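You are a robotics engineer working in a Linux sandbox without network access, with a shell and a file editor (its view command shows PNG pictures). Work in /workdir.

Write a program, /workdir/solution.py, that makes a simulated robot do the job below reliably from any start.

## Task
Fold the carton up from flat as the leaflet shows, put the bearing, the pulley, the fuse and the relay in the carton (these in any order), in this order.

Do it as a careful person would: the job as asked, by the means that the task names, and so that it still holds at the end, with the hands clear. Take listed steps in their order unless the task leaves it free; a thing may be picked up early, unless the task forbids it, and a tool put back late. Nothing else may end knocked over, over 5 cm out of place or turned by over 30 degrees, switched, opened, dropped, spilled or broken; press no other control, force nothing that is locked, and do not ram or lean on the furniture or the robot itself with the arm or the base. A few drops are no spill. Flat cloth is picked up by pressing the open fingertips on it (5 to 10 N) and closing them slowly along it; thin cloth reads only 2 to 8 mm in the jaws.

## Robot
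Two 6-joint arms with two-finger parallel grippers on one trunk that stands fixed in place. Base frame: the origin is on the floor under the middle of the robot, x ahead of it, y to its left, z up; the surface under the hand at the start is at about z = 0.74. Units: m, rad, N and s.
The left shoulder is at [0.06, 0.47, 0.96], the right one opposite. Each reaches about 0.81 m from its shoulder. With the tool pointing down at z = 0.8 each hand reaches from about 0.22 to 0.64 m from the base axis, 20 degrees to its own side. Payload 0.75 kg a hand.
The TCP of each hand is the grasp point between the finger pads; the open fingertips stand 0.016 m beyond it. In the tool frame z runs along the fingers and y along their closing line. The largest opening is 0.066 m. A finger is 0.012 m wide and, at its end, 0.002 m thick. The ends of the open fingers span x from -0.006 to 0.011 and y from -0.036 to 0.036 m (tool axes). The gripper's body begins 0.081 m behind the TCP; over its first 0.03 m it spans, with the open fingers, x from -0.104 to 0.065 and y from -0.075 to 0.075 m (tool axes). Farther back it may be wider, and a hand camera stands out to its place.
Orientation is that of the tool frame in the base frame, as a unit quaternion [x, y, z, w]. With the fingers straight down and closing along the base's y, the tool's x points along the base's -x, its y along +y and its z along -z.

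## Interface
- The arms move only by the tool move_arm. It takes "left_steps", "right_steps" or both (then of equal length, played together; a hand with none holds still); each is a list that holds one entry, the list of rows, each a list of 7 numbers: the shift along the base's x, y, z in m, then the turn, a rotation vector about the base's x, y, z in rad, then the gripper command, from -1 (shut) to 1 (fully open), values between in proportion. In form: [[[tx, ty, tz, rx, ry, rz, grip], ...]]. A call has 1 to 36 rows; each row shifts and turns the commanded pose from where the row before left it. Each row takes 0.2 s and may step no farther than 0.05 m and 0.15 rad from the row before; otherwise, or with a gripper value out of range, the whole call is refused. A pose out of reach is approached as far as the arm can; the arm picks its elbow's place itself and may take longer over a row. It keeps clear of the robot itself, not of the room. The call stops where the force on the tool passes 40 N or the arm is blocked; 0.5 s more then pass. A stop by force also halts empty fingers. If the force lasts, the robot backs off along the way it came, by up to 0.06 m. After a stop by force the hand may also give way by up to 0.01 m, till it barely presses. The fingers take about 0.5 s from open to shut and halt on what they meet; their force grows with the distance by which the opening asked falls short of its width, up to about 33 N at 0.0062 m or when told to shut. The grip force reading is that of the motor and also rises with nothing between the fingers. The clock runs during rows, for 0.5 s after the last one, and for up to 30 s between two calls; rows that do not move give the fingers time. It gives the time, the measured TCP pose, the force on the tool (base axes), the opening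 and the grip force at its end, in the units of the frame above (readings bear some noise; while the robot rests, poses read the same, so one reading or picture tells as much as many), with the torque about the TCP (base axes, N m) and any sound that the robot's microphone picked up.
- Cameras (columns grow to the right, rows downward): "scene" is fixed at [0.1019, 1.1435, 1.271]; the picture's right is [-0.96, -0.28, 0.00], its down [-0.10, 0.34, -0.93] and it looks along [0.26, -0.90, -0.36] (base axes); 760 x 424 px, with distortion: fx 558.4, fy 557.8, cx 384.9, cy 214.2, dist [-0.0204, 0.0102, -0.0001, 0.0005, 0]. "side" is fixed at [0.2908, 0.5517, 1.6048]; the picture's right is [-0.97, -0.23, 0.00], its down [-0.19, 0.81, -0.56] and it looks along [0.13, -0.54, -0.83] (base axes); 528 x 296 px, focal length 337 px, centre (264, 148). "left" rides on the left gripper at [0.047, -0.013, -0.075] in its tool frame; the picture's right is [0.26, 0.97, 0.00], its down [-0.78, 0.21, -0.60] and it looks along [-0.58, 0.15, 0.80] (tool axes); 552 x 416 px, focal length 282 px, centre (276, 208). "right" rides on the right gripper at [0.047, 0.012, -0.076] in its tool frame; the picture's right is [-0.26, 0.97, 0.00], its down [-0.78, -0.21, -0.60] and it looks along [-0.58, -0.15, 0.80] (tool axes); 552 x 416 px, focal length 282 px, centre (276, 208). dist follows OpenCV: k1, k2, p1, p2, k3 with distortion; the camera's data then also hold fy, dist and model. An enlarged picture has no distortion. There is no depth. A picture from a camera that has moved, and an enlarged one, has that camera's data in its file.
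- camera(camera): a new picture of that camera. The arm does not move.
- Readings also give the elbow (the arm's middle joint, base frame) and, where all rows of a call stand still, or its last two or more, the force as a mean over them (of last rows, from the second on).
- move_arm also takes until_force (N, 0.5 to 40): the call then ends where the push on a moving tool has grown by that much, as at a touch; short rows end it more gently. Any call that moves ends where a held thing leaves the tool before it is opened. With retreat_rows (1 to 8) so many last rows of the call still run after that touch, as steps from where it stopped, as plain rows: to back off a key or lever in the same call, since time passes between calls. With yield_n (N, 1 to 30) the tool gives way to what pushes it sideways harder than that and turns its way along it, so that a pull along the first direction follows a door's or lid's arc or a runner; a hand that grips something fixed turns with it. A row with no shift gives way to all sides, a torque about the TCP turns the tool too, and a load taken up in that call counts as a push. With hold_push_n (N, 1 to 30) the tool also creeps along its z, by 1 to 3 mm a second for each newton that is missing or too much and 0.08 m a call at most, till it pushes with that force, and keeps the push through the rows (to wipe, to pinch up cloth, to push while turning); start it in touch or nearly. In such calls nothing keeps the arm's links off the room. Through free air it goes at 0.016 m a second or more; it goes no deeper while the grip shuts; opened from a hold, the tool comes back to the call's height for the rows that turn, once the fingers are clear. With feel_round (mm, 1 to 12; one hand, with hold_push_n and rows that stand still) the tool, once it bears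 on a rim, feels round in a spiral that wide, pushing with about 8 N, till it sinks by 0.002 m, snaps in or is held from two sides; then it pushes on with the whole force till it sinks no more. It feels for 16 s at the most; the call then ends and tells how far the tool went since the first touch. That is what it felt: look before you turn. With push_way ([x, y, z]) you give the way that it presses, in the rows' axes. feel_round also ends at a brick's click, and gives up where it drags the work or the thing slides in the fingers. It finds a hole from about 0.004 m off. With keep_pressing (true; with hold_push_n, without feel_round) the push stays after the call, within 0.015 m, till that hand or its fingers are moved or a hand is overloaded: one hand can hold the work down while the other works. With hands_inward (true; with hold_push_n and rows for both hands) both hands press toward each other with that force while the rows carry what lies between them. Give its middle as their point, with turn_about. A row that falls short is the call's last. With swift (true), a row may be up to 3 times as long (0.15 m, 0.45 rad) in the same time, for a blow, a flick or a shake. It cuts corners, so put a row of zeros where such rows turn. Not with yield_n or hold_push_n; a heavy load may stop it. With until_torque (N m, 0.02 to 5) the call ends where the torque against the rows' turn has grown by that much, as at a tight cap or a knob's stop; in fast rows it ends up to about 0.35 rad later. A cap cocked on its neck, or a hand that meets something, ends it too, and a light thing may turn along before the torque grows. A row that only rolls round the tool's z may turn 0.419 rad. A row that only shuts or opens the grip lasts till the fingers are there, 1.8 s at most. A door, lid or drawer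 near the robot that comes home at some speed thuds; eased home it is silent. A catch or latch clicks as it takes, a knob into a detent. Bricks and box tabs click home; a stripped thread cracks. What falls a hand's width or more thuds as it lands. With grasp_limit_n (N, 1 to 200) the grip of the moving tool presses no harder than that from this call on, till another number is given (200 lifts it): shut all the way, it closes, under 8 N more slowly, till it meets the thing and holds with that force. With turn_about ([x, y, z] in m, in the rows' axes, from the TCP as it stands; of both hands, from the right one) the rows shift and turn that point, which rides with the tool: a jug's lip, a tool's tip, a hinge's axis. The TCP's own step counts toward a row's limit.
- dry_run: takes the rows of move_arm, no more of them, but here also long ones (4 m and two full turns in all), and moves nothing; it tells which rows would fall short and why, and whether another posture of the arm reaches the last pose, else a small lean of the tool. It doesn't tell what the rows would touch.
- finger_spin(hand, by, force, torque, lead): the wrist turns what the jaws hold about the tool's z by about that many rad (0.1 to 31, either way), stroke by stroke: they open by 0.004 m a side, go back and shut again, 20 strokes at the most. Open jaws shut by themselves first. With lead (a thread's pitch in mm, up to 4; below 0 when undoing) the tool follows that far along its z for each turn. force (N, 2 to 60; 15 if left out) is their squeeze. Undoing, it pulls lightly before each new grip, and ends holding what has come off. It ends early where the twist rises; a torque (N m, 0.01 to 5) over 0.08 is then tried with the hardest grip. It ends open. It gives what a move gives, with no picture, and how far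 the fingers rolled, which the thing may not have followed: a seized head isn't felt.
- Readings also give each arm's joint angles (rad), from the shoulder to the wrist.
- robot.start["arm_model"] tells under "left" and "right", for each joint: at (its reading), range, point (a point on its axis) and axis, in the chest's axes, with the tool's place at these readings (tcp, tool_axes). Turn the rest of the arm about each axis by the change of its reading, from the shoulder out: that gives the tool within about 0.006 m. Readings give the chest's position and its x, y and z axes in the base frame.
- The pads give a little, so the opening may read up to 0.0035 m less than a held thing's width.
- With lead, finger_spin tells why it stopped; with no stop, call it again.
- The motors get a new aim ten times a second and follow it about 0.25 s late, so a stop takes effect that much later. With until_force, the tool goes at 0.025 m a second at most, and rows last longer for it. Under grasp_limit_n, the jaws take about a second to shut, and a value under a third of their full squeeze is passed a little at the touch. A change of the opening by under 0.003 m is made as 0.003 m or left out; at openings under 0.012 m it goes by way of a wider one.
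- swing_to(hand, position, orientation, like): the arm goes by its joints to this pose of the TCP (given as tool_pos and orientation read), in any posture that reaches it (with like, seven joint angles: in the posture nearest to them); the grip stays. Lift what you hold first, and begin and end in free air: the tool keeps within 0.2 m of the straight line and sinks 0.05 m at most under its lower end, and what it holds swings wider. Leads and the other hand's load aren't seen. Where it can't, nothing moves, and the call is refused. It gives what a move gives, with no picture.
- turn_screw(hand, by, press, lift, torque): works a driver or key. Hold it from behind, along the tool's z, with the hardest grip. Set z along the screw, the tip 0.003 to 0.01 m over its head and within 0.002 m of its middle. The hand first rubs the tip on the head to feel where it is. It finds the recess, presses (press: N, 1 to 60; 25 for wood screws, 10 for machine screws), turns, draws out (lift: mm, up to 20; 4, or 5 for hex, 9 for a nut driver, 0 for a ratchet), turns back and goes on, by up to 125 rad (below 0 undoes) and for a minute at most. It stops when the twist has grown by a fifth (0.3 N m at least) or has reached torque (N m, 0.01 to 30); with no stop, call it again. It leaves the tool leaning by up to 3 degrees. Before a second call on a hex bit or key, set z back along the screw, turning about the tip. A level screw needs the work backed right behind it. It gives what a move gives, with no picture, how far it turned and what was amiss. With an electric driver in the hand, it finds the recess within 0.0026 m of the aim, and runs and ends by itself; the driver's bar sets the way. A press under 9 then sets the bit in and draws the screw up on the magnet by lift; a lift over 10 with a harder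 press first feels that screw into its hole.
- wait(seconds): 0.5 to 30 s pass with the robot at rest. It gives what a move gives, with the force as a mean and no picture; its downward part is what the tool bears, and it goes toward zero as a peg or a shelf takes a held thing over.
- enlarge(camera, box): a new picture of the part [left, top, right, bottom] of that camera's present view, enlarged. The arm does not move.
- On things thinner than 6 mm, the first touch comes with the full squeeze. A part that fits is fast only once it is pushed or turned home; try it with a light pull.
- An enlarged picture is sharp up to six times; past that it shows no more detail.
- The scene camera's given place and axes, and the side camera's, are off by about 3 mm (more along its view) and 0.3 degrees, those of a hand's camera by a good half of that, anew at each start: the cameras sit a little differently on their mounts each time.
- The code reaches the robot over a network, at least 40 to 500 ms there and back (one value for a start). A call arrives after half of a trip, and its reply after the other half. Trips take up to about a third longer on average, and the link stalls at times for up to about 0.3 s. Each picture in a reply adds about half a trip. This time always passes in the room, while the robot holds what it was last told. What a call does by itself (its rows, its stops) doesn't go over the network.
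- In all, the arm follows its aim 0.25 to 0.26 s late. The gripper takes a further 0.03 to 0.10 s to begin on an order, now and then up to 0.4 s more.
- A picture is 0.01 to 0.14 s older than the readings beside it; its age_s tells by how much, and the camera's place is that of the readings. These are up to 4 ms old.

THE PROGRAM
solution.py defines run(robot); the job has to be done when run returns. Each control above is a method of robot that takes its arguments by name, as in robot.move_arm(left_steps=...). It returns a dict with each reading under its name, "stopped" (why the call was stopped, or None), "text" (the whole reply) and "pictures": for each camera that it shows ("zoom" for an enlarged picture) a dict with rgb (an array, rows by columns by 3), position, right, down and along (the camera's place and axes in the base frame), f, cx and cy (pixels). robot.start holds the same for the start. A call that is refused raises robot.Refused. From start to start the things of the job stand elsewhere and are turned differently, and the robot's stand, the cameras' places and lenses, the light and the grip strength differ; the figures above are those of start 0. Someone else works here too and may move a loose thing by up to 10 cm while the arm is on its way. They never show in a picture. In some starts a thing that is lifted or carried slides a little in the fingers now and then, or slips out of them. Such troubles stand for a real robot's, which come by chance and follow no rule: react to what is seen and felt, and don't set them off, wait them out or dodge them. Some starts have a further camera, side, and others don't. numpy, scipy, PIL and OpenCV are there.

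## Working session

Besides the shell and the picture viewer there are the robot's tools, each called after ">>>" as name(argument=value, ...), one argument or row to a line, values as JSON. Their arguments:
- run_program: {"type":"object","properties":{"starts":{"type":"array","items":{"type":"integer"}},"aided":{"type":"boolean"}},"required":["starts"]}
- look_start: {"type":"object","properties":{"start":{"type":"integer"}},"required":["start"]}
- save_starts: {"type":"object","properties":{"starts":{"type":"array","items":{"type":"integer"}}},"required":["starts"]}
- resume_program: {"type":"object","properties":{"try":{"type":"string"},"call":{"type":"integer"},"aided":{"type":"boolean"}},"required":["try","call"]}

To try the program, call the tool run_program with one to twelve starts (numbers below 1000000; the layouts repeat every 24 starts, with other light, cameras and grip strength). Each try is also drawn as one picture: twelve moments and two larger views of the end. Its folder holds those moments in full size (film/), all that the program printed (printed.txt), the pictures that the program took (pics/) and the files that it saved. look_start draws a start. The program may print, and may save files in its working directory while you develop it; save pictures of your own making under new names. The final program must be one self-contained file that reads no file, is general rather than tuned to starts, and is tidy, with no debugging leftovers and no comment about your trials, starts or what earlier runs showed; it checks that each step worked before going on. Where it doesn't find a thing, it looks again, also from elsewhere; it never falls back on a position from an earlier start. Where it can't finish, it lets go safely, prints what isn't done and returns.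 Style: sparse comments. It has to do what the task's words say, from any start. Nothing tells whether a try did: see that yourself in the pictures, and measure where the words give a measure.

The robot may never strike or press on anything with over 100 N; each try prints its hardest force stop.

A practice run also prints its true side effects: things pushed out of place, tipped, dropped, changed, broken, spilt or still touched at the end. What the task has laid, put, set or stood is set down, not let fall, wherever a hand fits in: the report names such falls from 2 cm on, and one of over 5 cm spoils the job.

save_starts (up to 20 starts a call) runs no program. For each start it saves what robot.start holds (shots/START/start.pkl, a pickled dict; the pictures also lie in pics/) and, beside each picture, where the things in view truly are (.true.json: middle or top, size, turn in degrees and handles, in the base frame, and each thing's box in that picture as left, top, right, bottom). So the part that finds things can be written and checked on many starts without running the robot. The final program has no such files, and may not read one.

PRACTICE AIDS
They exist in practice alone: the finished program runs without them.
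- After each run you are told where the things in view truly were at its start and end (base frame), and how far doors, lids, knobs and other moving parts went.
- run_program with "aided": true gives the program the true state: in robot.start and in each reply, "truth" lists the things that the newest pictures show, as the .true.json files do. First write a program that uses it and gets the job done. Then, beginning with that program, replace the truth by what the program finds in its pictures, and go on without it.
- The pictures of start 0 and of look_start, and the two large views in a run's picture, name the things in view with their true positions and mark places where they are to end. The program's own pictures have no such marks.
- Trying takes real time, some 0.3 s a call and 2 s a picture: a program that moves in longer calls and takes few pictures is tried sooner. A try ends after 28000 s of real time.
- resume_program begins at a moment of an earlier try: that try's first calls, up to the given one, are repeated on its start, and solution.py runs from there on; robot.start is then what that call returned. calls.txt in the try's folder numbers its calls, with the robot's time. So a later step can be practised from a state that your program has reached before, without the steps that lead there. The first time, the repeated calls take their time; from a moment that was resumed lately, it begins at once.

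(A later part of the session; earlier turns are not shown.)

```bash
cd /workdir && ls && wc -l src/*
```

```text
__pycache__
am4.py
cal.pkl
com.py
dev0.py
dv.py
ed.py
fit0.py
kin0.py
lg.sh
lib1.py
mk.sh
mkr.py
mont.py
old
p5.py
pics
rect.py
runs
s1.py
s10.py
s11.py
s12.py
s13.py
s2.py
s3.py
s4.py
s5.py
s6.py
s7.py
s8.py
s9.py
shots
sm.sh
solution.py
src
start0
tr.py
v
x1.py
x2.py
x3.py
x4.py
x_r.py
y.py
  208 src/a_base.py
  325 src/b_vision.py
  145 src/c_robot.py
   92 src/d_bench.py
  322 src/e_fold.py
  178 src/f_parts.py
   24 src/g_run.py
 1294 total
```

```bash
cd /workdir && cat src/a_base.py src/b_vision.py
```

```text
"""Folds a roll-end tray carton from its flat blank and puts four parts in it."""
import itertools
import re

import cv2
import numpy as np
from scipy.ndimage import map_coordinates
from scipy.optimize import least_squares
from scipy.spatial.transform import Rotation

X, Y, Z = np.eye(3)
NONE = np.zeros(3)
TABLE = 0.74
OPEN = 0.066
ALOFT = np.array([-np.inf, -np.inf, TABLE + 0.125])


class Setback(Exception):
    """A step did not go as planned."""


def sin(degrees):
    return np.sin(np.radians(degrees))


def cos(degrees):
    return np.cos(np.radians(degrees))


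def tan(degrees):
    return np.tan(np.radians(degrees))


def norm(vector):
    return float(np.linalg.norm(vector))


def unit(vector):
    return np.asarray(vector, float) / max(norm(vector), 1e-9)


def turn(vector):
    return Rotation.from_rotvec(vector).as_matrix()


def turn_of(matrix):
    return Rotation.from_matrix(matrix).as_rotvec()


def tool_axes(along, closing):
    z = unit(along)
    y = unit(closing - (closing @ z) * z)
    return np.column_stack([np.cross(y, z), y, z])


def facing(heading, lean):
    """Fingers down and closing across the heading; the hand, with its camera behind it, leans back by this much."""
    return tool_axes(-Z + tan(lean) * heading, np.cross(Z, heading))


def fingertip(axes, width, finger):
    """From the TCP to the end of the finger on the side of the vector `finger`, or to the middle."""
    side = 0 if finger is None else np.sign(axes[:, 1] @ finger)
    return axes @ [0.003, side * width / 2, 0.016]


def tip_at(point, axes, width, finger=None):
    return point - fingertip(axes, width, finger), axes, width


STAY = (None, None, None)


class Arm:
    """Kinematics of one arm, and commands that allow for its soft, sticky joints."""

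    JOINTS = [0, 1, 3, 4, 5, 6]
    STICTION = np.array([1.7, 0, 6, 2.5, 3.8, 2.5]) / 1000
    LOADED_STICTION = np.array([0, 0.75, 0, 0, 0, 0])
    STIFFNESS = np.array([90, 250, 270, 60, 90, 10.0])
    SAG = np.array([0, 2.26, 2.05, 2.5, 3, 0]) / 1000
    MOST_LOAD = np.array([0.05, 0.012, 0.012, 0.02, 0.02, 0.02])

    def __init__(self, start, name):
        model = start["arm_model"][name]
        chest, origin = np.array(start["chest axes"]).T, np.array(start["chest position"])
        self.name, self.side = name, 1 if name == "right" else -1
        self.home = np.array(model["at"])[self.JOINTS]
        self.limits = np.array(model["range"])[self.JOINTS]
        self.points = np.array(model["point"])[self.JOINTS] @ chest.T + origin
        self.axes = np.array([unit(chest @ model["axis"][j]) for j in self.JOINTS])
        self.tcp = chest @ model["tcp"] + origin
        self.tool = Rotation.from_matrix(chest @ np.array(model["tool_axes"]).T).as_matrix()
        self.offset, self.mount = np.zeros(6), np.zeros(6)
        self.bias, self.heading = np.zeros(6), np.zeros(6)
        self.relax()
        self.read(start)
        self.halt(OPEN)

    def halt(self, width):
        """At the start and after a stop, the arm is told to stay where it is."""
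        self.aim, self.width, self.command = self.q.copy(), width, self.forward(self.q - self.sag(self.q))[:2]

    def read(self, reply):
        position = np.array(reply[self.name + "_tool_pos"])
        axes = Rotation.from_quat(reply[self.name + "_orientation"]).as_matrix()
        self.reading = position, axes
        self.opening = reply[self.name + "_opening"]
        self.force = np.array(reply[self.name + "_ft_force"])
        # The pose reads finer than the joint angles do.
        q = np.array(reply[self.name + "_joint angles"])[self.JOINTS]
        p, r, jacobian, _ = self.forward(q)
        weight = np.repeat([1e4, 1e3], 3)
        a, miss = jacobian * weight[:, None], np.r_[position - p, turn_of(axes @ r.T)] * weight
        self.q = q + np.linalg.solve(a.T @ a + np.eye(6) / 0.002 ** 2, a.T @ miss)

    def forward(self, q):
        r, t, axes, points = np.eye(3), NONE, [], []
        for axis, point, step in zip(self.axes, self.points, turn(self.axes * (q - self.home)[:, None])):
            axes.append(r @ axis)
            points.append(r @ point + t)
            r, t = r @ step, t + r @ (point - step @ point)
        p, axes, points = r @ self.tcp + t, np.array(axes), np.array(points)
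        return p, r @ self.tool, np.vstack([np.cross(axes, p - points).T, axes.T]), points

    def inverse(self, position, axes, q):
        weight = np.repeat([1, 0.2], 3)
        for _ in range(60):
            p, r, jacobian, _ = self.forward(q + self.offset)
            a, miss = jacobian * weight[:, None], np.r_[position - p, turn_of(axes @ r.T)] * weight
            if norm(miss) < 1e-4:
                break
            step = np.linalg.solve(a.T @ a + 1e-4 * np.eye(6), a.T @ miss)
            q = np.clip(q + step / max(1, abs(step).max() / 0.3), *self.limits.T)
        if norm(miss) > 1e-3:
            raise Setback(f"the {self.name} hand does not reach {np.round(position, 2)}")
        return q

    def sag(self, q):
        p, r, jacobian, points = self.forward(q)
        torque = np.zeros(6)
        for mass, centre, n in (0.8, points[1:3].mean(0), 2), (0.9, points[3], 3), (0.9, p - 0.11 * r[:, 2], 6):
            torque[:n] += np.sum(jacobian[3:].T[:n] * np.cross(centre - points[:n], -9.81 * mass * Z), 1)
        return torque * self.SAG

    def pose(self):
        return self.forward(self.q + self.offset)[:2]

    def target(self):
        return self.forward(self.aim + self.offset)[:2]

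    def tip(self, finger=None):
        position, axes = self.pose()
        return position + fingertip(axes, self.opening, finger)

    def away(self, point):
        return unit((point - self.points[1]) * [1, 1, 0])

    def span(self, point):
        return norm((point - self.points[1])[:2])

    def stretch(self, position, axes):
        """Distance from the shoulder to the wrist at this pose of the tool."""
        return norm(position - 0.2 * axes[:, 2] - self.points[1])

    def relax(self):
        self.push, self.load, self.holding = NONE, np.zeros(6), False

    def learn(self, moved):
        """Makes up for the miss after a move in free air. A gross one means that the robot has changed its command."""
        if norm(self.pose()[0] - self.target()[0]) > 0.009:
            self.command = self.command_for(self.q)
        else:
            self.bias += 0.2 * moved * np.clip(self.aim - self.q, -0.008, 0.008)

    def strain(self):
        """Leans harder into a load that holds the hand back."""
        self.load = np.clip(self.load + 0.5 * (self.aim - self.q), -self.MOST_LOAD, self.MOST_LOAD)

    def plan(self, way, step, swing):
        """Joint angles and openings along straight lines through (position, axes, width); None keeps one."""
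        (p, r), q, width, stations = self.target(), self.aim, self.width, []
        for position, axes, wanted in way:
            position, axes = p if position is None else position, r if axes is None else axes
            wanted, twist = width if wanted is None else wanted, turn_of(axes @ r.T)
            n = max(1, int(np.ceil(max(norm(position - p) / step, norm(twist) / swing) - 1e-6)))
            for t in np.arange(1, n + 1) / n:
                q = self.inverse(p + t * (position - p), turn(t * twist) @ r, q)
                stations.append((q, width + t * (wanted - width)))
            p, r, width = position, axes, wanted
        return stations

    def effort(self, q):
        return self.forward(q)[2][:3].T @ self.push / self.STIFFNESS

    def command_for(self, q):
        """The pose to ask for so that the arm, heading as it is, comes to q and pushes with self.push there."""
        sag = self.sag(q)
        stiction = (self.STICTION + self.LOADED_STICTION * abs(sag)) * self.heading
        return self.forward(q + stiction + self.effort(q) + self.bias + self.load - sag)[:2]

    def commands(self, stations):
        last, poses = self.aim.copy(), []
        for q, _ in stations:
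            moved = abs(q - last) > 0.0015
            self.heading[moved], last[moved] = np.sign(q - last)[moved], q[moved]
            poses.append(self.command_for(q))
        return poses


class View:
    """A picture with its camera, and its pixels sorted into card (1), table (-1) and the rest (0)."""

    def __init__(self, picture, arm=None):
        self.picture, self.arm = picture, arm
        self.position = np.array(picture["position"])
        self.axes = np.column_stack([picture["right"], picture["down"], picture["along"]])
        if arm:
            position, axes = arm.reading
            self.q, self.on_tool = arm.q.copy(), (axes.T @ (self.position - position), axes.T @ self.axes)
            self.place(arm.offset, arm.mount)
        self.rgb = cv2.GaussianBlur(picture["rgb"].astype(np.float32), (0, 0), 0.8)
        red, blue, self.light = self.rgb[..., 0], self.rgb[..., 2], self.rgb.max(2)
        self.warmth = red - blue
        chroma = cv2.GaussianBlur(self.warmth / (red + blue + 10), (0, 0), 0.7)
        lit = self.light > 55
        cool = lit & (chroma < np.percentile(chroma[lit], 5) + 0.1)
        # Overexposure takes the colour out.
        self.chroma = chroma - min(np.median(chroma[cool]), -0.03) + np.interp(red, [240, 252], [0, 0.09])
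        self.level = np.median(self.light[cool])
        card = (self.chroma > 0.28) & (self.light > 0.62 * self.level)
        self.kind = card - ((self.chroma < 0.13) & (self.light > 0.3 * self.level)) * 1.0

    def place(self, offset, mount):
        position, axes = self.arm.forward(self.q + offset)[:2]
        self.position = position + axes @ (self.on_tool[0] + mount[:3])
        self.axes = axes @ turn(mount[3:]) @ self.on_tool[1]

    def project(self, points):
        c, local = self.picture, (points - self.position) @ self.axes
        depth = np.maximum(local[..., 2], 0.01)
        x, y = local[..., 0] / depth, local[..., 1] / depth
        if "dist" in c:
            k1, k2, p1, p2, k3 = c["dist"]
            r = np.minimum(x * x + y * y, 1.5)
            gain = 1 + r * (k1 + r * (k2 + r * k3))
            x, y = x * gain + 2 * p1 * x * y + p2 * (r + 2 * x * x), y * gain + 2 * p2 * x * y + p1 * (r + 2 * y * y)
        return np.stack([c["cx"] + c["f"] * x, c["cy"] + c.get("fy", c["f"]) * y], -1) - 0.5

    def ground(self, pixel, height):
        """The point at this height over the table that a hand's camera shows at the pixel."""
        c = self.picture
        ray = self.axes @ [(pixel[0] + 0.5 - c["cx"]) / c["f"], (pixel[1] + 0.5 - c["cy"]) / c["f"], 1]
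        return self.position + ray * (TABLE + height - self.position[2]) / ray[2]

    @staticmethod
    def sample(image, pixels, order=0, outside=0.0):
        return map_coordinates(image, [pixels[..., 1], pixels[..., 0]], order=order, cval=outside)

    def kind_at(self, points):
        return self.sample(self.kind, self.project(points))

    def near(self):
        return np.linalg.norm(GRID - self.position, axis=-1) < 0.55

    def cover(self, polygons):
        mask = np.zeros(self.light.shape, np.uint8)
        for corners in polygons:
            cv2.fillPoly(mask, [np.clip(self.project(corners), -4000, 4000).round().astype(np.int32)], 1)
        return mask


# The blank's own axes: u along it to the robot's right, v across it away from the robot.
THICK = 0.003
WALL_AT, WALL = 0.077, 0.057
EAR_AT, EAR = 0.1147, 0.0718
END_AT, END, END_TOP, FLAP_EDGE = 0.118, 0.0573, 0.0073, 0.238
SIDES = (-1, 1)


def blank_panels():
    """name: (parent, a point of the crease, its axis, outline), lengths in mm."""
    def both(half):
        return half + [(u, -v) for u, v in half[::-1]]

    panels = {"base": (None, (0, 0), Z, both([(-118, 77), (118, 77)]))}
    for sv in SIDES:
        panels["wall", sv] = ("base", (0, 77 * sv), sv * X,
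                              np.array([(-114.7, 77), (-114.7, 133.8), (114.7, 133.8), (114.7, 77)]) * (1, sv))
        for su in SIDES:
            ear = [(114.7, 78.5), (114.7, 131.8), (162, 129), (186.5, 116.5), (186.5, 83), (182, 78.5)]
            panels["ear", su, sv] = (("wall", sv), (114.7 * su, 0), -su * Y, np.array(ear) * (su, sv))
    for su in SIDES:
        parent = "base"
        inner = [(182.6, 72.7), (238, 70.3), (238, 54), (241, 53), (241, 27), (238, 26)]
        for name, half in (("outer", [(118, 78.5), (175.3, 78.5)]), ("top", [(175.3, 73), (182.6, 72.7)]),
                           ("inner", inner)):
            panels[name, su] = (parent, (half[0][0] * su, 0), -su * Y, np.array(both(half)) * (su, 1))
            parent = name, su
    return panels


def between(crease, low, high):
    return [{crease: angle} for angle in range(low, high + 1, 5)]


class Carton:
    """The carton's pose and crease angles (m and degrees), fitted to its outline in pictures."""

    PANELS = blank_panels()
    POSE = {"x": 1.0, "y": 1.0, "yaw": 300.0}

    def __init__(self):
        self.state = dict.fromkeys(["x", "y", "yaw", "z", "roll", "pitch"] + list(self.PANELS), 0.0)
        self.corners = [np.c_[np.array(p[3]) / 1000, np.zeros(len(p[3]))] for p in self.PANELS.values()]
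        marks = []
        for index, corners in enumerate(self.corners):
            following = np.roll(corners, -1, 0)
            sense = np.sign(np.cross(corners, following)[:, 2].sum())
            for a, b in zip(corners, following):
                n = int(norm(b - a) / 0.005) if norm(b - a) > 0.008 else 0
                marks += [(index, a + (k + 0.5) / n * (b - a), sense * np.cross(unit(b - a), Z)) for k in range(n)]
        self.panel, self.marks, self.outward = map(np.array, zip(*marks))

    def __getitem__(self, key):
        return self.state[key]

    @property
    def u(self):
        return np.array([sin(self["yaw"]), -cos(self["yaw"]), 0])

    @property
    def v(self):
        return np.cross(Z, self.u)

    def point(self, u, v, height):
        return np.array([self["x"], self["y"], TABLE + height]) + u * self.u + v * self.v

    def local(self, point):
        return (point - self.point(0, 0, 0)) @ np.column_stack([self.u, self.v, Z])

    def holds(self, point):
        return (abs(self.local(point)[..., :2]) < [0.1, 0.066]).all(-1)

    def frames(self, state):
        frames = {None: (turn(np.radians([state["roll"], state["pitch"], 0])) @ turn(np.radians(state["yaw"] - 90) * Z),
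                         np.array([state["x"], state["y"], TABLE + THICK / 2 + state["z"]]))}
        folds = turn([np.radians(state[name]) * panel[2] for name, panel in self.PANELS.items()])
        for fold, (name, (parent, crease, _, _)) in zip(folds, self.PANELS.items()):
            (r, t), crease = frames[parent], np.array([*crease, 0]) / 1000
            frames[name] = r @ fold, t + r @ (crease - fold @ crease)
        return tuple(map(np.array, zip(*list(frames.values())[1:])))

    def polygons(self, state):
        return [corners @ r.T + t for corners, r, t in zip(self.corners, *self.frames(state))]

    def placed(self, state, panel, points):
        r, t = self.frames(state)
        return np.einsum("nij,nj->ni", r[panel], points) + t[panel]

    def probes(self, state, margin, every=1):
        """Points just inside and just outside the panels' edges."""
        panel, marks, out = self.panel[::every], self.marks[::every], self.outward[::every] * margin
        return self.placed(state, np.r_[panel, panel], np.r_[marks - out, marks + out]).reshape(2, -1, 3)

    @staticmethod
    def support(views, probes):
        total = 0
        for view in views:
            inside, outside = view.kind_at(probes)
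            total = total + (np.minimum(inside, 0) + (inside > 0) * (outside < 0)).sum(-1)
        return total

    def search_pose(self, views, state, reach, swing, step):
        shifts = np.array([(x, y, 0) for x, y in itertools.product(np.arange(-reach, reach + 1e-6, step), repeat=2)])
        best = -np.inf, state
        for yaw in state["yaw"] + np.linspace(-swing, swing, 2 * int(np.ceil(swing / step / 300)) + 1):
            probes = self.probes({**state, "yaw": yaw}, step, 2)
            score = self.support(views, probes[:, None] + shifts[:, None]) - np.linalg.norm(shifts, axis=1) * 20
            x, y, _ = shifts[score.argmax()]
            if score.max() > best[0]:
                best = score.max(), {**state, "x": state["x"] + x, "y": state["y"] + y, "yaw": yaw}
        return best[1]

    def search_creases(self, views, state, choices):
        """The state with the best of these settings of its creases."""
        trials = [{**state, **choice} for choice in choices]
        score = self.support(views, np.stack([self.probes(trial, 0.004) for trial in trials], 1))
        return trials[np.argmax(score - [sum(abs(c[key] - state[key]) for key in c) / 100 for c in choices])]

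    def find_edges(self, view, state, reach):
        """Matches for the outline's marks: panel, point on it, pixel, normal. Also the count in clear view."""
        r = self.frames(state)[0][self.panel]
        middle, out = self.placed(state, self.panel, self.marks), np.einsum("nij,nj->ni", r, self.outward)
        facing = np.sign(np.sum(r[..., 2] * (view.position - middle), 1))
        cut_seen = np.sum(out * (view.position - middle), 1) > 0
        rise = (facing * np.where(cut_seen, 0.3, 1) * THICK / 2)[:, None]
        points = middle + rise * r[..., 2]
        pixels = view.project(points)
        along = view.project(points + 1e-3 * np.cross(r[..., 2], out)) - pixels
        normal = along[:, ::-1] * (1, -1) / np.maximum(np.linalg.norm(along, axis=1, keepdims=True), 1e-6)
        normal *= np.sign(np.sum(normal * (view.project(points + 1e-3 * out) - pixels), 1))[:, None]
        outline = view.sample(view.cover(self.polygons(state)), pixels + 3 * normal, outside=1) == 0
        shifts = np.arange(-reach, reach + 0.1, 0.25)

        def profile(image, shift, order=0):
            return view.sample(image, pixels[:, None] + (shifts + shift)[:, None] * normal[:, None], order)

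        drop = profile(view.warmth, -1, 1) - profile(view.warmth, 1, 1)
        drop *= (profile(view.kind, -3) > 0) & (profile(view.kind, 4.5) < 0)
        best = (drop * np.exp(-0.5 * (shifts / reach) ** 2)).argmax(1)
        good = outline & (drop.max(1) > 8) & (best > 0) & (best < len(shifts) - 1)
        clear = outline & (view.sample(view.kind, pixels - 3 * normal) * view.sample(view.kind, pixels + 4 * normal) != 0)
        matches = self.panel, self.marks + rise * Z, pixels + shifts[best, None] * normal, normal
        return [m[good] for m in matches], int((clear | good).sum())

    def misfit(self, view, state, matches):
        panel, points, pixels, normal = matches
        return np.sum((view.project(self.placed(state, panel, points)) - pixels) * normal, 1)

    def refine(self, views, state, freedom, reaches):
        """The best state, with each key of `freedom` held about that near to where it is; matches; their share."""
        start, scale = np.array([state[key] for key in freedom]), np.array(list(freedom.values()))
        size = np.array([0.001 if key in ("x", "y", "z") else 1.0 for key in freedom])

        def changed(step):
            return {**state, **dict(zip(freedom, start + step * size))}

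        def errors(step):
            now = changed(step)
            return np.concatenate([self.misfit(v, now, m) for v, (m, _) in zip(views, found)])

        step = np.zeros(len(start))
        for reach in reaches:
            found = [self.find_edges(view, changed(step), reach) for view in views]
            for _ in range(3):
                miss = errors(step)
                slope = np.array([errors(step + 0.05 * e) - miss for e in np.eye(len(step))]).T / 0.05
                weight, prior = 0.15 / (1 + (miss / max(0.7, reach / 5)) ** 2), (size / scale) ** 2
                step = step - np.linalg.solve((slope.T * weight) @ slope + np.diag(prior),
                                              (slope.T * weight) @ miss + prior * step)
        close = int((abs(errors(step)) < 1.5).sum())
        return changed(step), [m for m, _ in found], close / max(60, sum(n for _, n in found))


def disc(radius, *heights):
    return np.array([(radius * cos(a), radius * sin(a), h) for a in range(0, 360, 15) for h in heights]) / 1000


def block(length, width, *heights):
    return np.array(list(itertools.product((-length / 2, length / 2), (-width / 2, width / 2), heights))) / 1000


CELL = 0.004
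GRID = np.stack(np.meshgrid(np.arange(0.12, 0.86, CELL), np.arange(-0.7, 0.7, CELL), [TABLE], indexing="ij"), -1)[:, :, 0]


def around(image, radius):
    """Means over discs of GRID."""
    n = round(radius / CELL)
    kernel = np.hypot(*np.mgrid[-n:n + 1, -n:n + 1]) <= n
    return cv2.filter2D(image.astype(np.float32), -1, kernel / kernel.sum())


class Part:
    """A loose part: its body, what may stick out of that, and where it was last seen."""

    def __init__(self, name, colour, body, trim):
        self.name, self.colour, self.body, self.trim = name, colour, body, trim
        self.round = len(body) > 8
        self.place, self.yaw = None, 0.0

    def match(self, view, evidence, place, yaw, reach):
        """How well the silhouette fits near this place, and where."""
        body, trim = (view.project(place + shape @ turn(np.radians(yaw) * Z).T) for shape in (self.body, self.trim))
        middle = place + self.body.mean(0)
        scale = view.picture["f"] / norm(middle - view.position)
        half, reach, centre = int(0.065 * scale), int(reach * scale), view.project(middle)
        mask = np.zeros((2, 2 * half + 1, 2 * half + 1), np.uint8)
        for layer, pixels in zip(mask, (body, trim)):
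            cv2.fillConvexPoly(layer, cv2.convexHull(np.int32(np.clip(pixels - centre + half, -999, 999) * 16)), 1, shift=4)
        depth, gap = (cv2.distanceTransform(m, cv2.DIST_L2, 3) for m in (mask[0], 1 - mask[0]))
        inside = mask[0] * np.where(depth < 0.005 * scale, 1, 0.3)
        rim = (gap > 1.5) & (gap < 1.5 + 0.006 * scale) & (mask[1] == 0)
        template = (inside / inside.sum() - rim / max(rim.sum(), 1)).astype(np.float32) / 2
        size = 2 * (half + reach) + 1
        crop = cv2.warpAffine(evidence, np.c_[np.eye(2), half + reach - centre], (size, size))
        _, score, _, best = cv2.minMaxLoc(cv2.matchTemplate(crop, template, cv2.TM_CCORR))
        return score, view.ground(centre + best - reach, middle[2] - TABLE) - self.body.mean(0), yaw

    def fit(self, view, evidence, place):
        best = 0, place, 0
        for turns, reach in (range(0, 180, 15), 0.016), (range(-9, 10, 3), 0.006):
            best = max((self.match(view, evidence, best[1], best[2] + t, reach) for t in ([0] if self.round else turns)),
                       key=lambda fit: fit[0])
        band, rim = (np.median(view.sample(view.light, view.project(best[1] + disc(r, 20.5)), 1)) for r in (17.5, 22))
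        mistaken = self.round and (band < 0.7 * rim) != (self.name == "bearing")
        return best[0] - 0.3 * mistaken, *best[1:]


def parts():
    return [Part("bearing", "pale", disc(23.5, 20.5), disc(24.5, 0, 20)),
            Part("pulley", "pale", np.r_[disc(25, 20), disc(14, 31)], disc(26, 0, 20)),
            Part("relay", "blue", block(43, 34, 0, 32), block(76, 34, 0, 32)),
            Part("fuse", "pale", block(50, 40, 0, 29), block(82, 17, 10, 19))]


def colours(view):
    """How far each pixel of a hand's camera speaks for a blue part and for a pale one. The fingers say nothing."""
    dark = cv2.morphologyEx(np.uint8((view.light < 0.62 * view.level) & (view.chroma > 0.08)), cv2.MORPH_OPEN, np.ones((5, 5)))
    patches = cv2.connectedComponents(dark)[1]
    clear = ~(np.isin(patches, patches[-1]) & (patches > 0))
    blue = np.interp(view.chroma, [-0.14, -0.07, 0.08, 0.12, 0.3, 0.38], [1, -1, -1, 0.2, 0.2, -0.7])
    pale = np.interp(view.chroma, [0.06, 0.12, 0.3, 0.38], [-1, 1, 1, -1])
    return {"blue": np.float32(blue * clear), "pale": np.float32(pale * clear)}


def spot_parts(view, parts):
    """{part: (score, place, yaw)} for those that this view of a hand's camera shows on the table."""
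    found = {}
    for colour, evidence in colours(view).items():
        above = view.sample(evidence, view.project(GRID + 0.018 * Z)) > 0.3
        promise = (around(above, 0.02) - 1.4 * around(above, 0.056)) * view.near()
        for _ in range(10):
            cell = np.unravel_index(promise.argmax(), promise.shape)
            if promise[cell] < 0.15:
                break
            promise[np.linalg.norm(GRID - GRID[cell], axis=-1) < 0.04] = 0
            fits = {p: p.fit(view, evidence, GRID[cell]) for p in parts if p.colour == colour}
            part = max(fits, key=lambda p: fits[p][0])
            if fits[part][0] > found.get(part, [0.66])[0]:
                found[part] = fits[part]
    return found
```

```bash
cd /workdir && cat src/c_robot.py src/d_bench.py
```

```text
def sidewise(arm, u, lean, tilt=0):
    """Fingers down and closing across the carton; the hand leans out to its own end, and by tilt away from the robot."""
    v = np.cross(Z, u)
    return tool_axes(-Z - arm.side * tan(lean) * u - tan(tilt) / cos(lean) * v, -arm.side * v)


def endwise(arm, u, lean, tilt=0):
    """As sidewise, but closing along the carton."""
    return tool_axes(-Z - arm.side * tan(lean) * u - tan(tilt) * np.cross(Z, u), -u)


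def aimed_at(point, axes, distance, width=OPEN):
    """The pose from which the hand's camera sees the point clear of the fingers."""
    return point - axes @ (distance * unit([-0.27, 0, 0.96]) + [0.047, 0, -0.075]), axes, width


class Rig:
    """Both arms and their cameras."""

    def __init__(self, robot):
        self.robot = robot
        self.left, self.right = self.arms = Arm(robot.start, "left"), Arm(robot.start, "right")
        self.clicks, self.views = 0, {}

    def other(self, arm):
        return self.left if arm is self.right else self.right

    def take(self, reply):
        for arm in self.arms:
            arm.read(reply)
        self.views.clear()
        self.clicks += sum(line.count("click") for line in reply["text"].split("\n") if line.startswith("heard"))
        return reply

    def view(self, arm):
        return View(self.robot.camera(camera=arm.name)["pictures"][arm.name], arm)

    def move(self, ways, step=0.035, swing=0.12, free=False, carrying=False):
        """Moves each arm of `ways` along its way. In free air the arms learn how far they miss."""
        before = {arm: arm.q.copy() for arm in ways}
        plans = {arm: arm.plan(ways.get(arm, [STAY]), step, swing) for arm in self.arms if arm in ways or arm.holding}
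        length = max(map(len, plans.values()))
        plans = {arm: plan + plan[-1:] * (length - len(plan)) for arm, plan in plans.items()}
        poses = {arm: arm.commands(plan) for arm, plan in plans.items()}
        done = 0
        while done < length:
            done = self.send(plans, poses, done, carrying)
        for arm in ways if free else ():
            arm.learn(abs(arm.q - before[arm]) > 0.01)

    def travel(self, goals, carrying=False):
        """Takes each hand up, over and down to its goal, a list of poses."""
        ways = {}
        for arm, way in goals.items():
            arm.relax()
            (here, axes), (there, turned, width) = arm.target(), way[0]
            ways[arm] = [(np.maximum(here, ALOFT), axes, None), (np.maximum(there, ALOFT), turned, width), *way, STAY]
        self.move(ways, free=True, carrying=carrying)

    def send(self, plans, poses, first, carrying):
        """Plays as many stations from `first` on as one call takes; gives the next one to play."""
        rows, stations = {arm: [] for arm in plans}, []
        for index in range(first, len(next(iter(plans.values())))):
            steps = {arm: np.r_[poses[arm][index][0] - arm.command[0], turn_of(poses[arm][index][1] @ arm.command[1].T)]
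                     for arm in plans}
            n = int(np.ceil(max(max(norm(s[:3]) / 0.049, norm(s[3:]) / 0.148, 0.1) for s in steps.values())))
            if len(stations) + n > 36:
                break
            stations += [index] * n
            for arm, step in steps.items():
                arm.command, (arm.aim, arm.width) = poses[arm][index], plans[arm][index]
                rows[arm] += [[*map(float, step / n), float(np.clip(2 * arm.width / OPEN - 1, -1, 1))]] * n
        try:
            reply = self.take(self.robot.move_arm(**{arm.name + "_steps": [rows[arm]] for arm in rows}))
        except self.robot.Refused as refusal:
            raise Setback(f"a move was refused: {refusal}")
        reason = reply["stopped"]
        if not reason:
            return stations[-1] + 1
        row = re.search(r"row (\d+)", reason)
        reached = stations[min(int(row.group(1)), len(stations)) - 1] if row else first
        for arm in self.arms:
            if arm in plans or arm.name in reason:
                arm.halt(plans[arm][reached][1] if arm in plans else arm.width)
        # Card that brushes both fingers passes for a held thing.
        if "left the tool" in reason and not carrying:
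            return reached
        raise Setback(reason.split(";")[0])

    def touch_down(self, poses, force):
        """Lowers the hands to these poses and pushes down until the force reads this much; that stays on as their load."""
        ways = {arm: [pose] for arm, pose in poses.items()}
        while ways:
            for arm in ways:
                arm.push = arm.push - np.clip(force - arm.force[2], 2.5, 5) * Z
            self.move(ways, step=0.005)
            ways = {arm: [STAY] for arm in ways if arm.force[2] < force - 2 and norm(arm.push) < 45}
        for arm in poses:
            if arm.force[2] < 0.6 * force:
                raise Setback("a fingertip found nothing to stand on")
            position, axes = arm.target()
            standing = arm.inverse(np.r_[position[:2], arm.pose()[0][2]], axes, arm.aim)
            arm.aim, arm.load, arm.push = standing, arm.aim + arm.effort(arm.aim) - standing, NONE


class Sighting:
    """Where one hand's camera saw the flat blank, in the camera's own axes, and how surely."""

    def __init__(self, carton, view, state, matches):
        (axes, *_), (origin, *_) = carton.frames(state)
        panel, points, pixels, normal = matches
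        self.view, self.mark = view, points.mean(0)
        middle = origin + axes @ self.mark
        self.seen = view.axes.T @ (middle - view.position), view.axes.T @ axes
        spokes = carton.placed(state, panel, points) - middle
        shown = [view.project(middle + view.axes @ d[:3] + spokes @ turn(view.axes @ d[3:]).T) for d in 1e-5 * np.eye(7, 6, -1)]
        slope = np.sum((np.array(shown[1:]) - shown[0]) * normal, 2) / 1.5e-5
        self.weight = np.linalg.inv(np.linalg.cholesky(np.linalg.inv(slope @ slope.T) + np.diag([7e-4] * 3 + [2e-3] * 3) ** 2))

    def misfit(self, axes, origin):
        view = self.view
        return self.weight @ np.r_[self.seen[0] - view.axes.T @ (origin + axes @ self.mark - view.position),
                                   turn_of(self.seen[1] @ axes.T @ view.axes)]


def calibrate(arms, carton, sightings):
    """Finds the joints' zero errors, the cameras' seats and the blank's pose that agree with all sightings."""
    spread = np.tile([0.025, 0.015, 0.015, 0.04, 0.03, 0.03] + [0.0012] * 3 + [0.003] * 3, len(arms))

    def errors(guess):
        state = {**carton.state, **dict(zip(carton.POSE, guess[:3] * [0.01, 0.01, 1] + pose))}
        (axes, *_), (origin, *_) = carton.frames(state)
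        for arm, values in zip(arms, (guess[3:] * spread).reshape(-1, 12)):
            arm.offset, arm.mount = values[:6], values[6:]
        for s in sightings:
            s.view.place(s.view.arm.offset, s.view.arm.mount)
        return state, np.array([s.misfit(axes, origin) for s in sightings]).reshape(-1, 6)

    pose = np.array([carton[key] for key in carton.POSE])
    fit = least_squares(lambda guess: np.r_[errors(guess)[1].ravel(), guess[3:], guess[:3] / 2],
                        np.zeros(3 + len(spread)), loss="soft_l1", f_scale=2, ftol=1e-4)
    carton.state, misses = errors(fit.x)
    return np.linalg.norm(misses, axis=1)


class Bench:
    """The robot and what it knows of the things on its table."""

    def __init__(self, robot):
        self.robot, self.rig, self.carton, self.table_edge = robot, Rig(robot), Carton(), None

    def look_pose(self, arm):
        end = self.carton.point(arm.side * 0.17, 0, 0)
        end[:2] = np.clip(end[0], 0.37, 0.47), -arm.side * np.clip(-arm.side * end[1], 0.14, 0.26)
        return aimed_at(end, sidewise(arm, -Y, 25), 0.25)

    def clear_for(self, arm):
        """Takes the other hand out of the middle of the table."""
        other = self.rig.other(arm)
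        if -other.side * other.target()[0][1] < 0.16:
            self.rig.travel({other: [self.look_pose(other)]})

    def withdraw(self):
        """Opens the hands a little and takes them clear, by turns in case they are in each other's way."""
        waiting = sorted(self.rig.arms, key=lambda arm: arm.holding)
        for arm in waiting * 4:
            if arm not in waiting:
                continue
            try:
                arm.relax()
                position, axes = arm.pose()
                if position[2] < ALOFT[2] - 0.01:
                    back = position - 0.03 * axes[:, 2]
                    self.rig.move({arm: [(position, axes, min(arm.opening + 0.012, OPEN)), STAY, STAY, (back, None, None)]})
                self.rig.travel({arm: [self.look_pose(arm)]})
                waiting.remove(arm)
            except Setback:
                continue

    def insist(self, what, step, *arguments, tries=5):
        """Tries the step till it works; tells whether it did."""
        for _ in range(tries):
            try:
                step(*arguments)
                return True
            except Setback as setback:
                print(f"Trying to {what}: {setback}.")
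                self.withdraw()
        return False

    def find_blank(self):
        """Finds the flat blank, and from it how the arms' readings are off."""
        rig, carton, sightings = self.rig, self.carton, []
        scene = View(self.robot.camera(camera="scene")["pictures"]["scene"])
        state = carton.search_pose([scene], {**carton.state, "x": 0.45, "y": 0, "yaw": 0}, 0.2, 90, 0.02)
        carton.state = carton.refine([scene], carton.search_pose([scene], state, 0.024, 8, 0.008), carton.POSE, (5, 3, 2))[0]
        for hold, lean, back, distance in ((sidewise, 25, 0, 0.25), (endwise, 40, 0, 0.24), (endwise, 12, 0.06, 0.21),
                                           (sidewise, 10, 0, 0.19), (sidewise, 35, 0.06, 0.3)):
            ends = {arm: np.minimum(carton.point(arm.side * 0.17, 0, 0), [0.47, 1, 1]) - back * X for arm in rig.arms}
            for arm, end in ends.items():
                end[1] = -arm.side * max(-arm.side * end[1], 0.14)
            rig.travel({arm: [aimed_at(end, hold(arm, -Y, lean), distance)] for arm, end in ends.items()})
            for view in map(rig.view, rig.arms):
                state = carton.search_pose([view], carton.state, 0.07, 12, 0.01)
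                state, (matches,), share = carton.refine([view], state, {**carton.POSE, "z": 0.02, "roll": 5, "pitch": 5},
                                                         (24, 16, 10, 6, 4, 3))
                if share > 0.8 and len(matches[0]) > 60:
                    sightings.append(Sighting(carton, view, state, matches))
            misses = calibrate(rig.arms, carton, sightings)
        sightings = [s for s, miss in zip(sightings, misses) if miss < 5]
        if len(sightings) < len(misses):
            calibrate(rig.arms, carton, sightings)
        if min(sum(s.view.arm is arm for s in sightings) for arm in rig.arms) < 3:
            raise Setback("the blank was not seen alike from all sides")

    def look(self, arms, *doubts):
        """Brings the carton's pose up to date, and the creases in doubt; each doubt lists the settings to try."""
        rig, carton = self.rig, self.carton
        if not set(arms) <= set(rig.views):
            rig.travel({arm: [self.look_pose(arm)] for arm in arms})
            rig.views = {arm: rig.view(arm) for arm in arms}
        views, creases = [rig.views[arm] for arm in arms], {key: 20 for choices in doubts for key in choices[0]}
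        freedom = {**carton.POSE, **dict.fromkeys(list(carton.PANELS)[1:], 3), **creases, "z": 0.001, "roll": 0.4, "pitch": 0.4}
        for reach, swing in (0.02, 8), (0.13, 45):
            state = carton.state
            for again in False, True:
                for choices in doubts:
                    state = carton.search_creases(views, state, choices)
                if not again:
                    state = carton.refine(views, carton.search_pose(views, state, reach, swing, 0.01), carton.POSE, (16, 8, 5))[0]
            state, _, share = carton.refine(views, state, freedom, (8, 5, 3, 3))
            if share > 0.7:
                carton.state.update({key: state[key] for key in [*carton.POSE, *creases]})
                return
        raise Setback("the carton is not where it was looked for")
```

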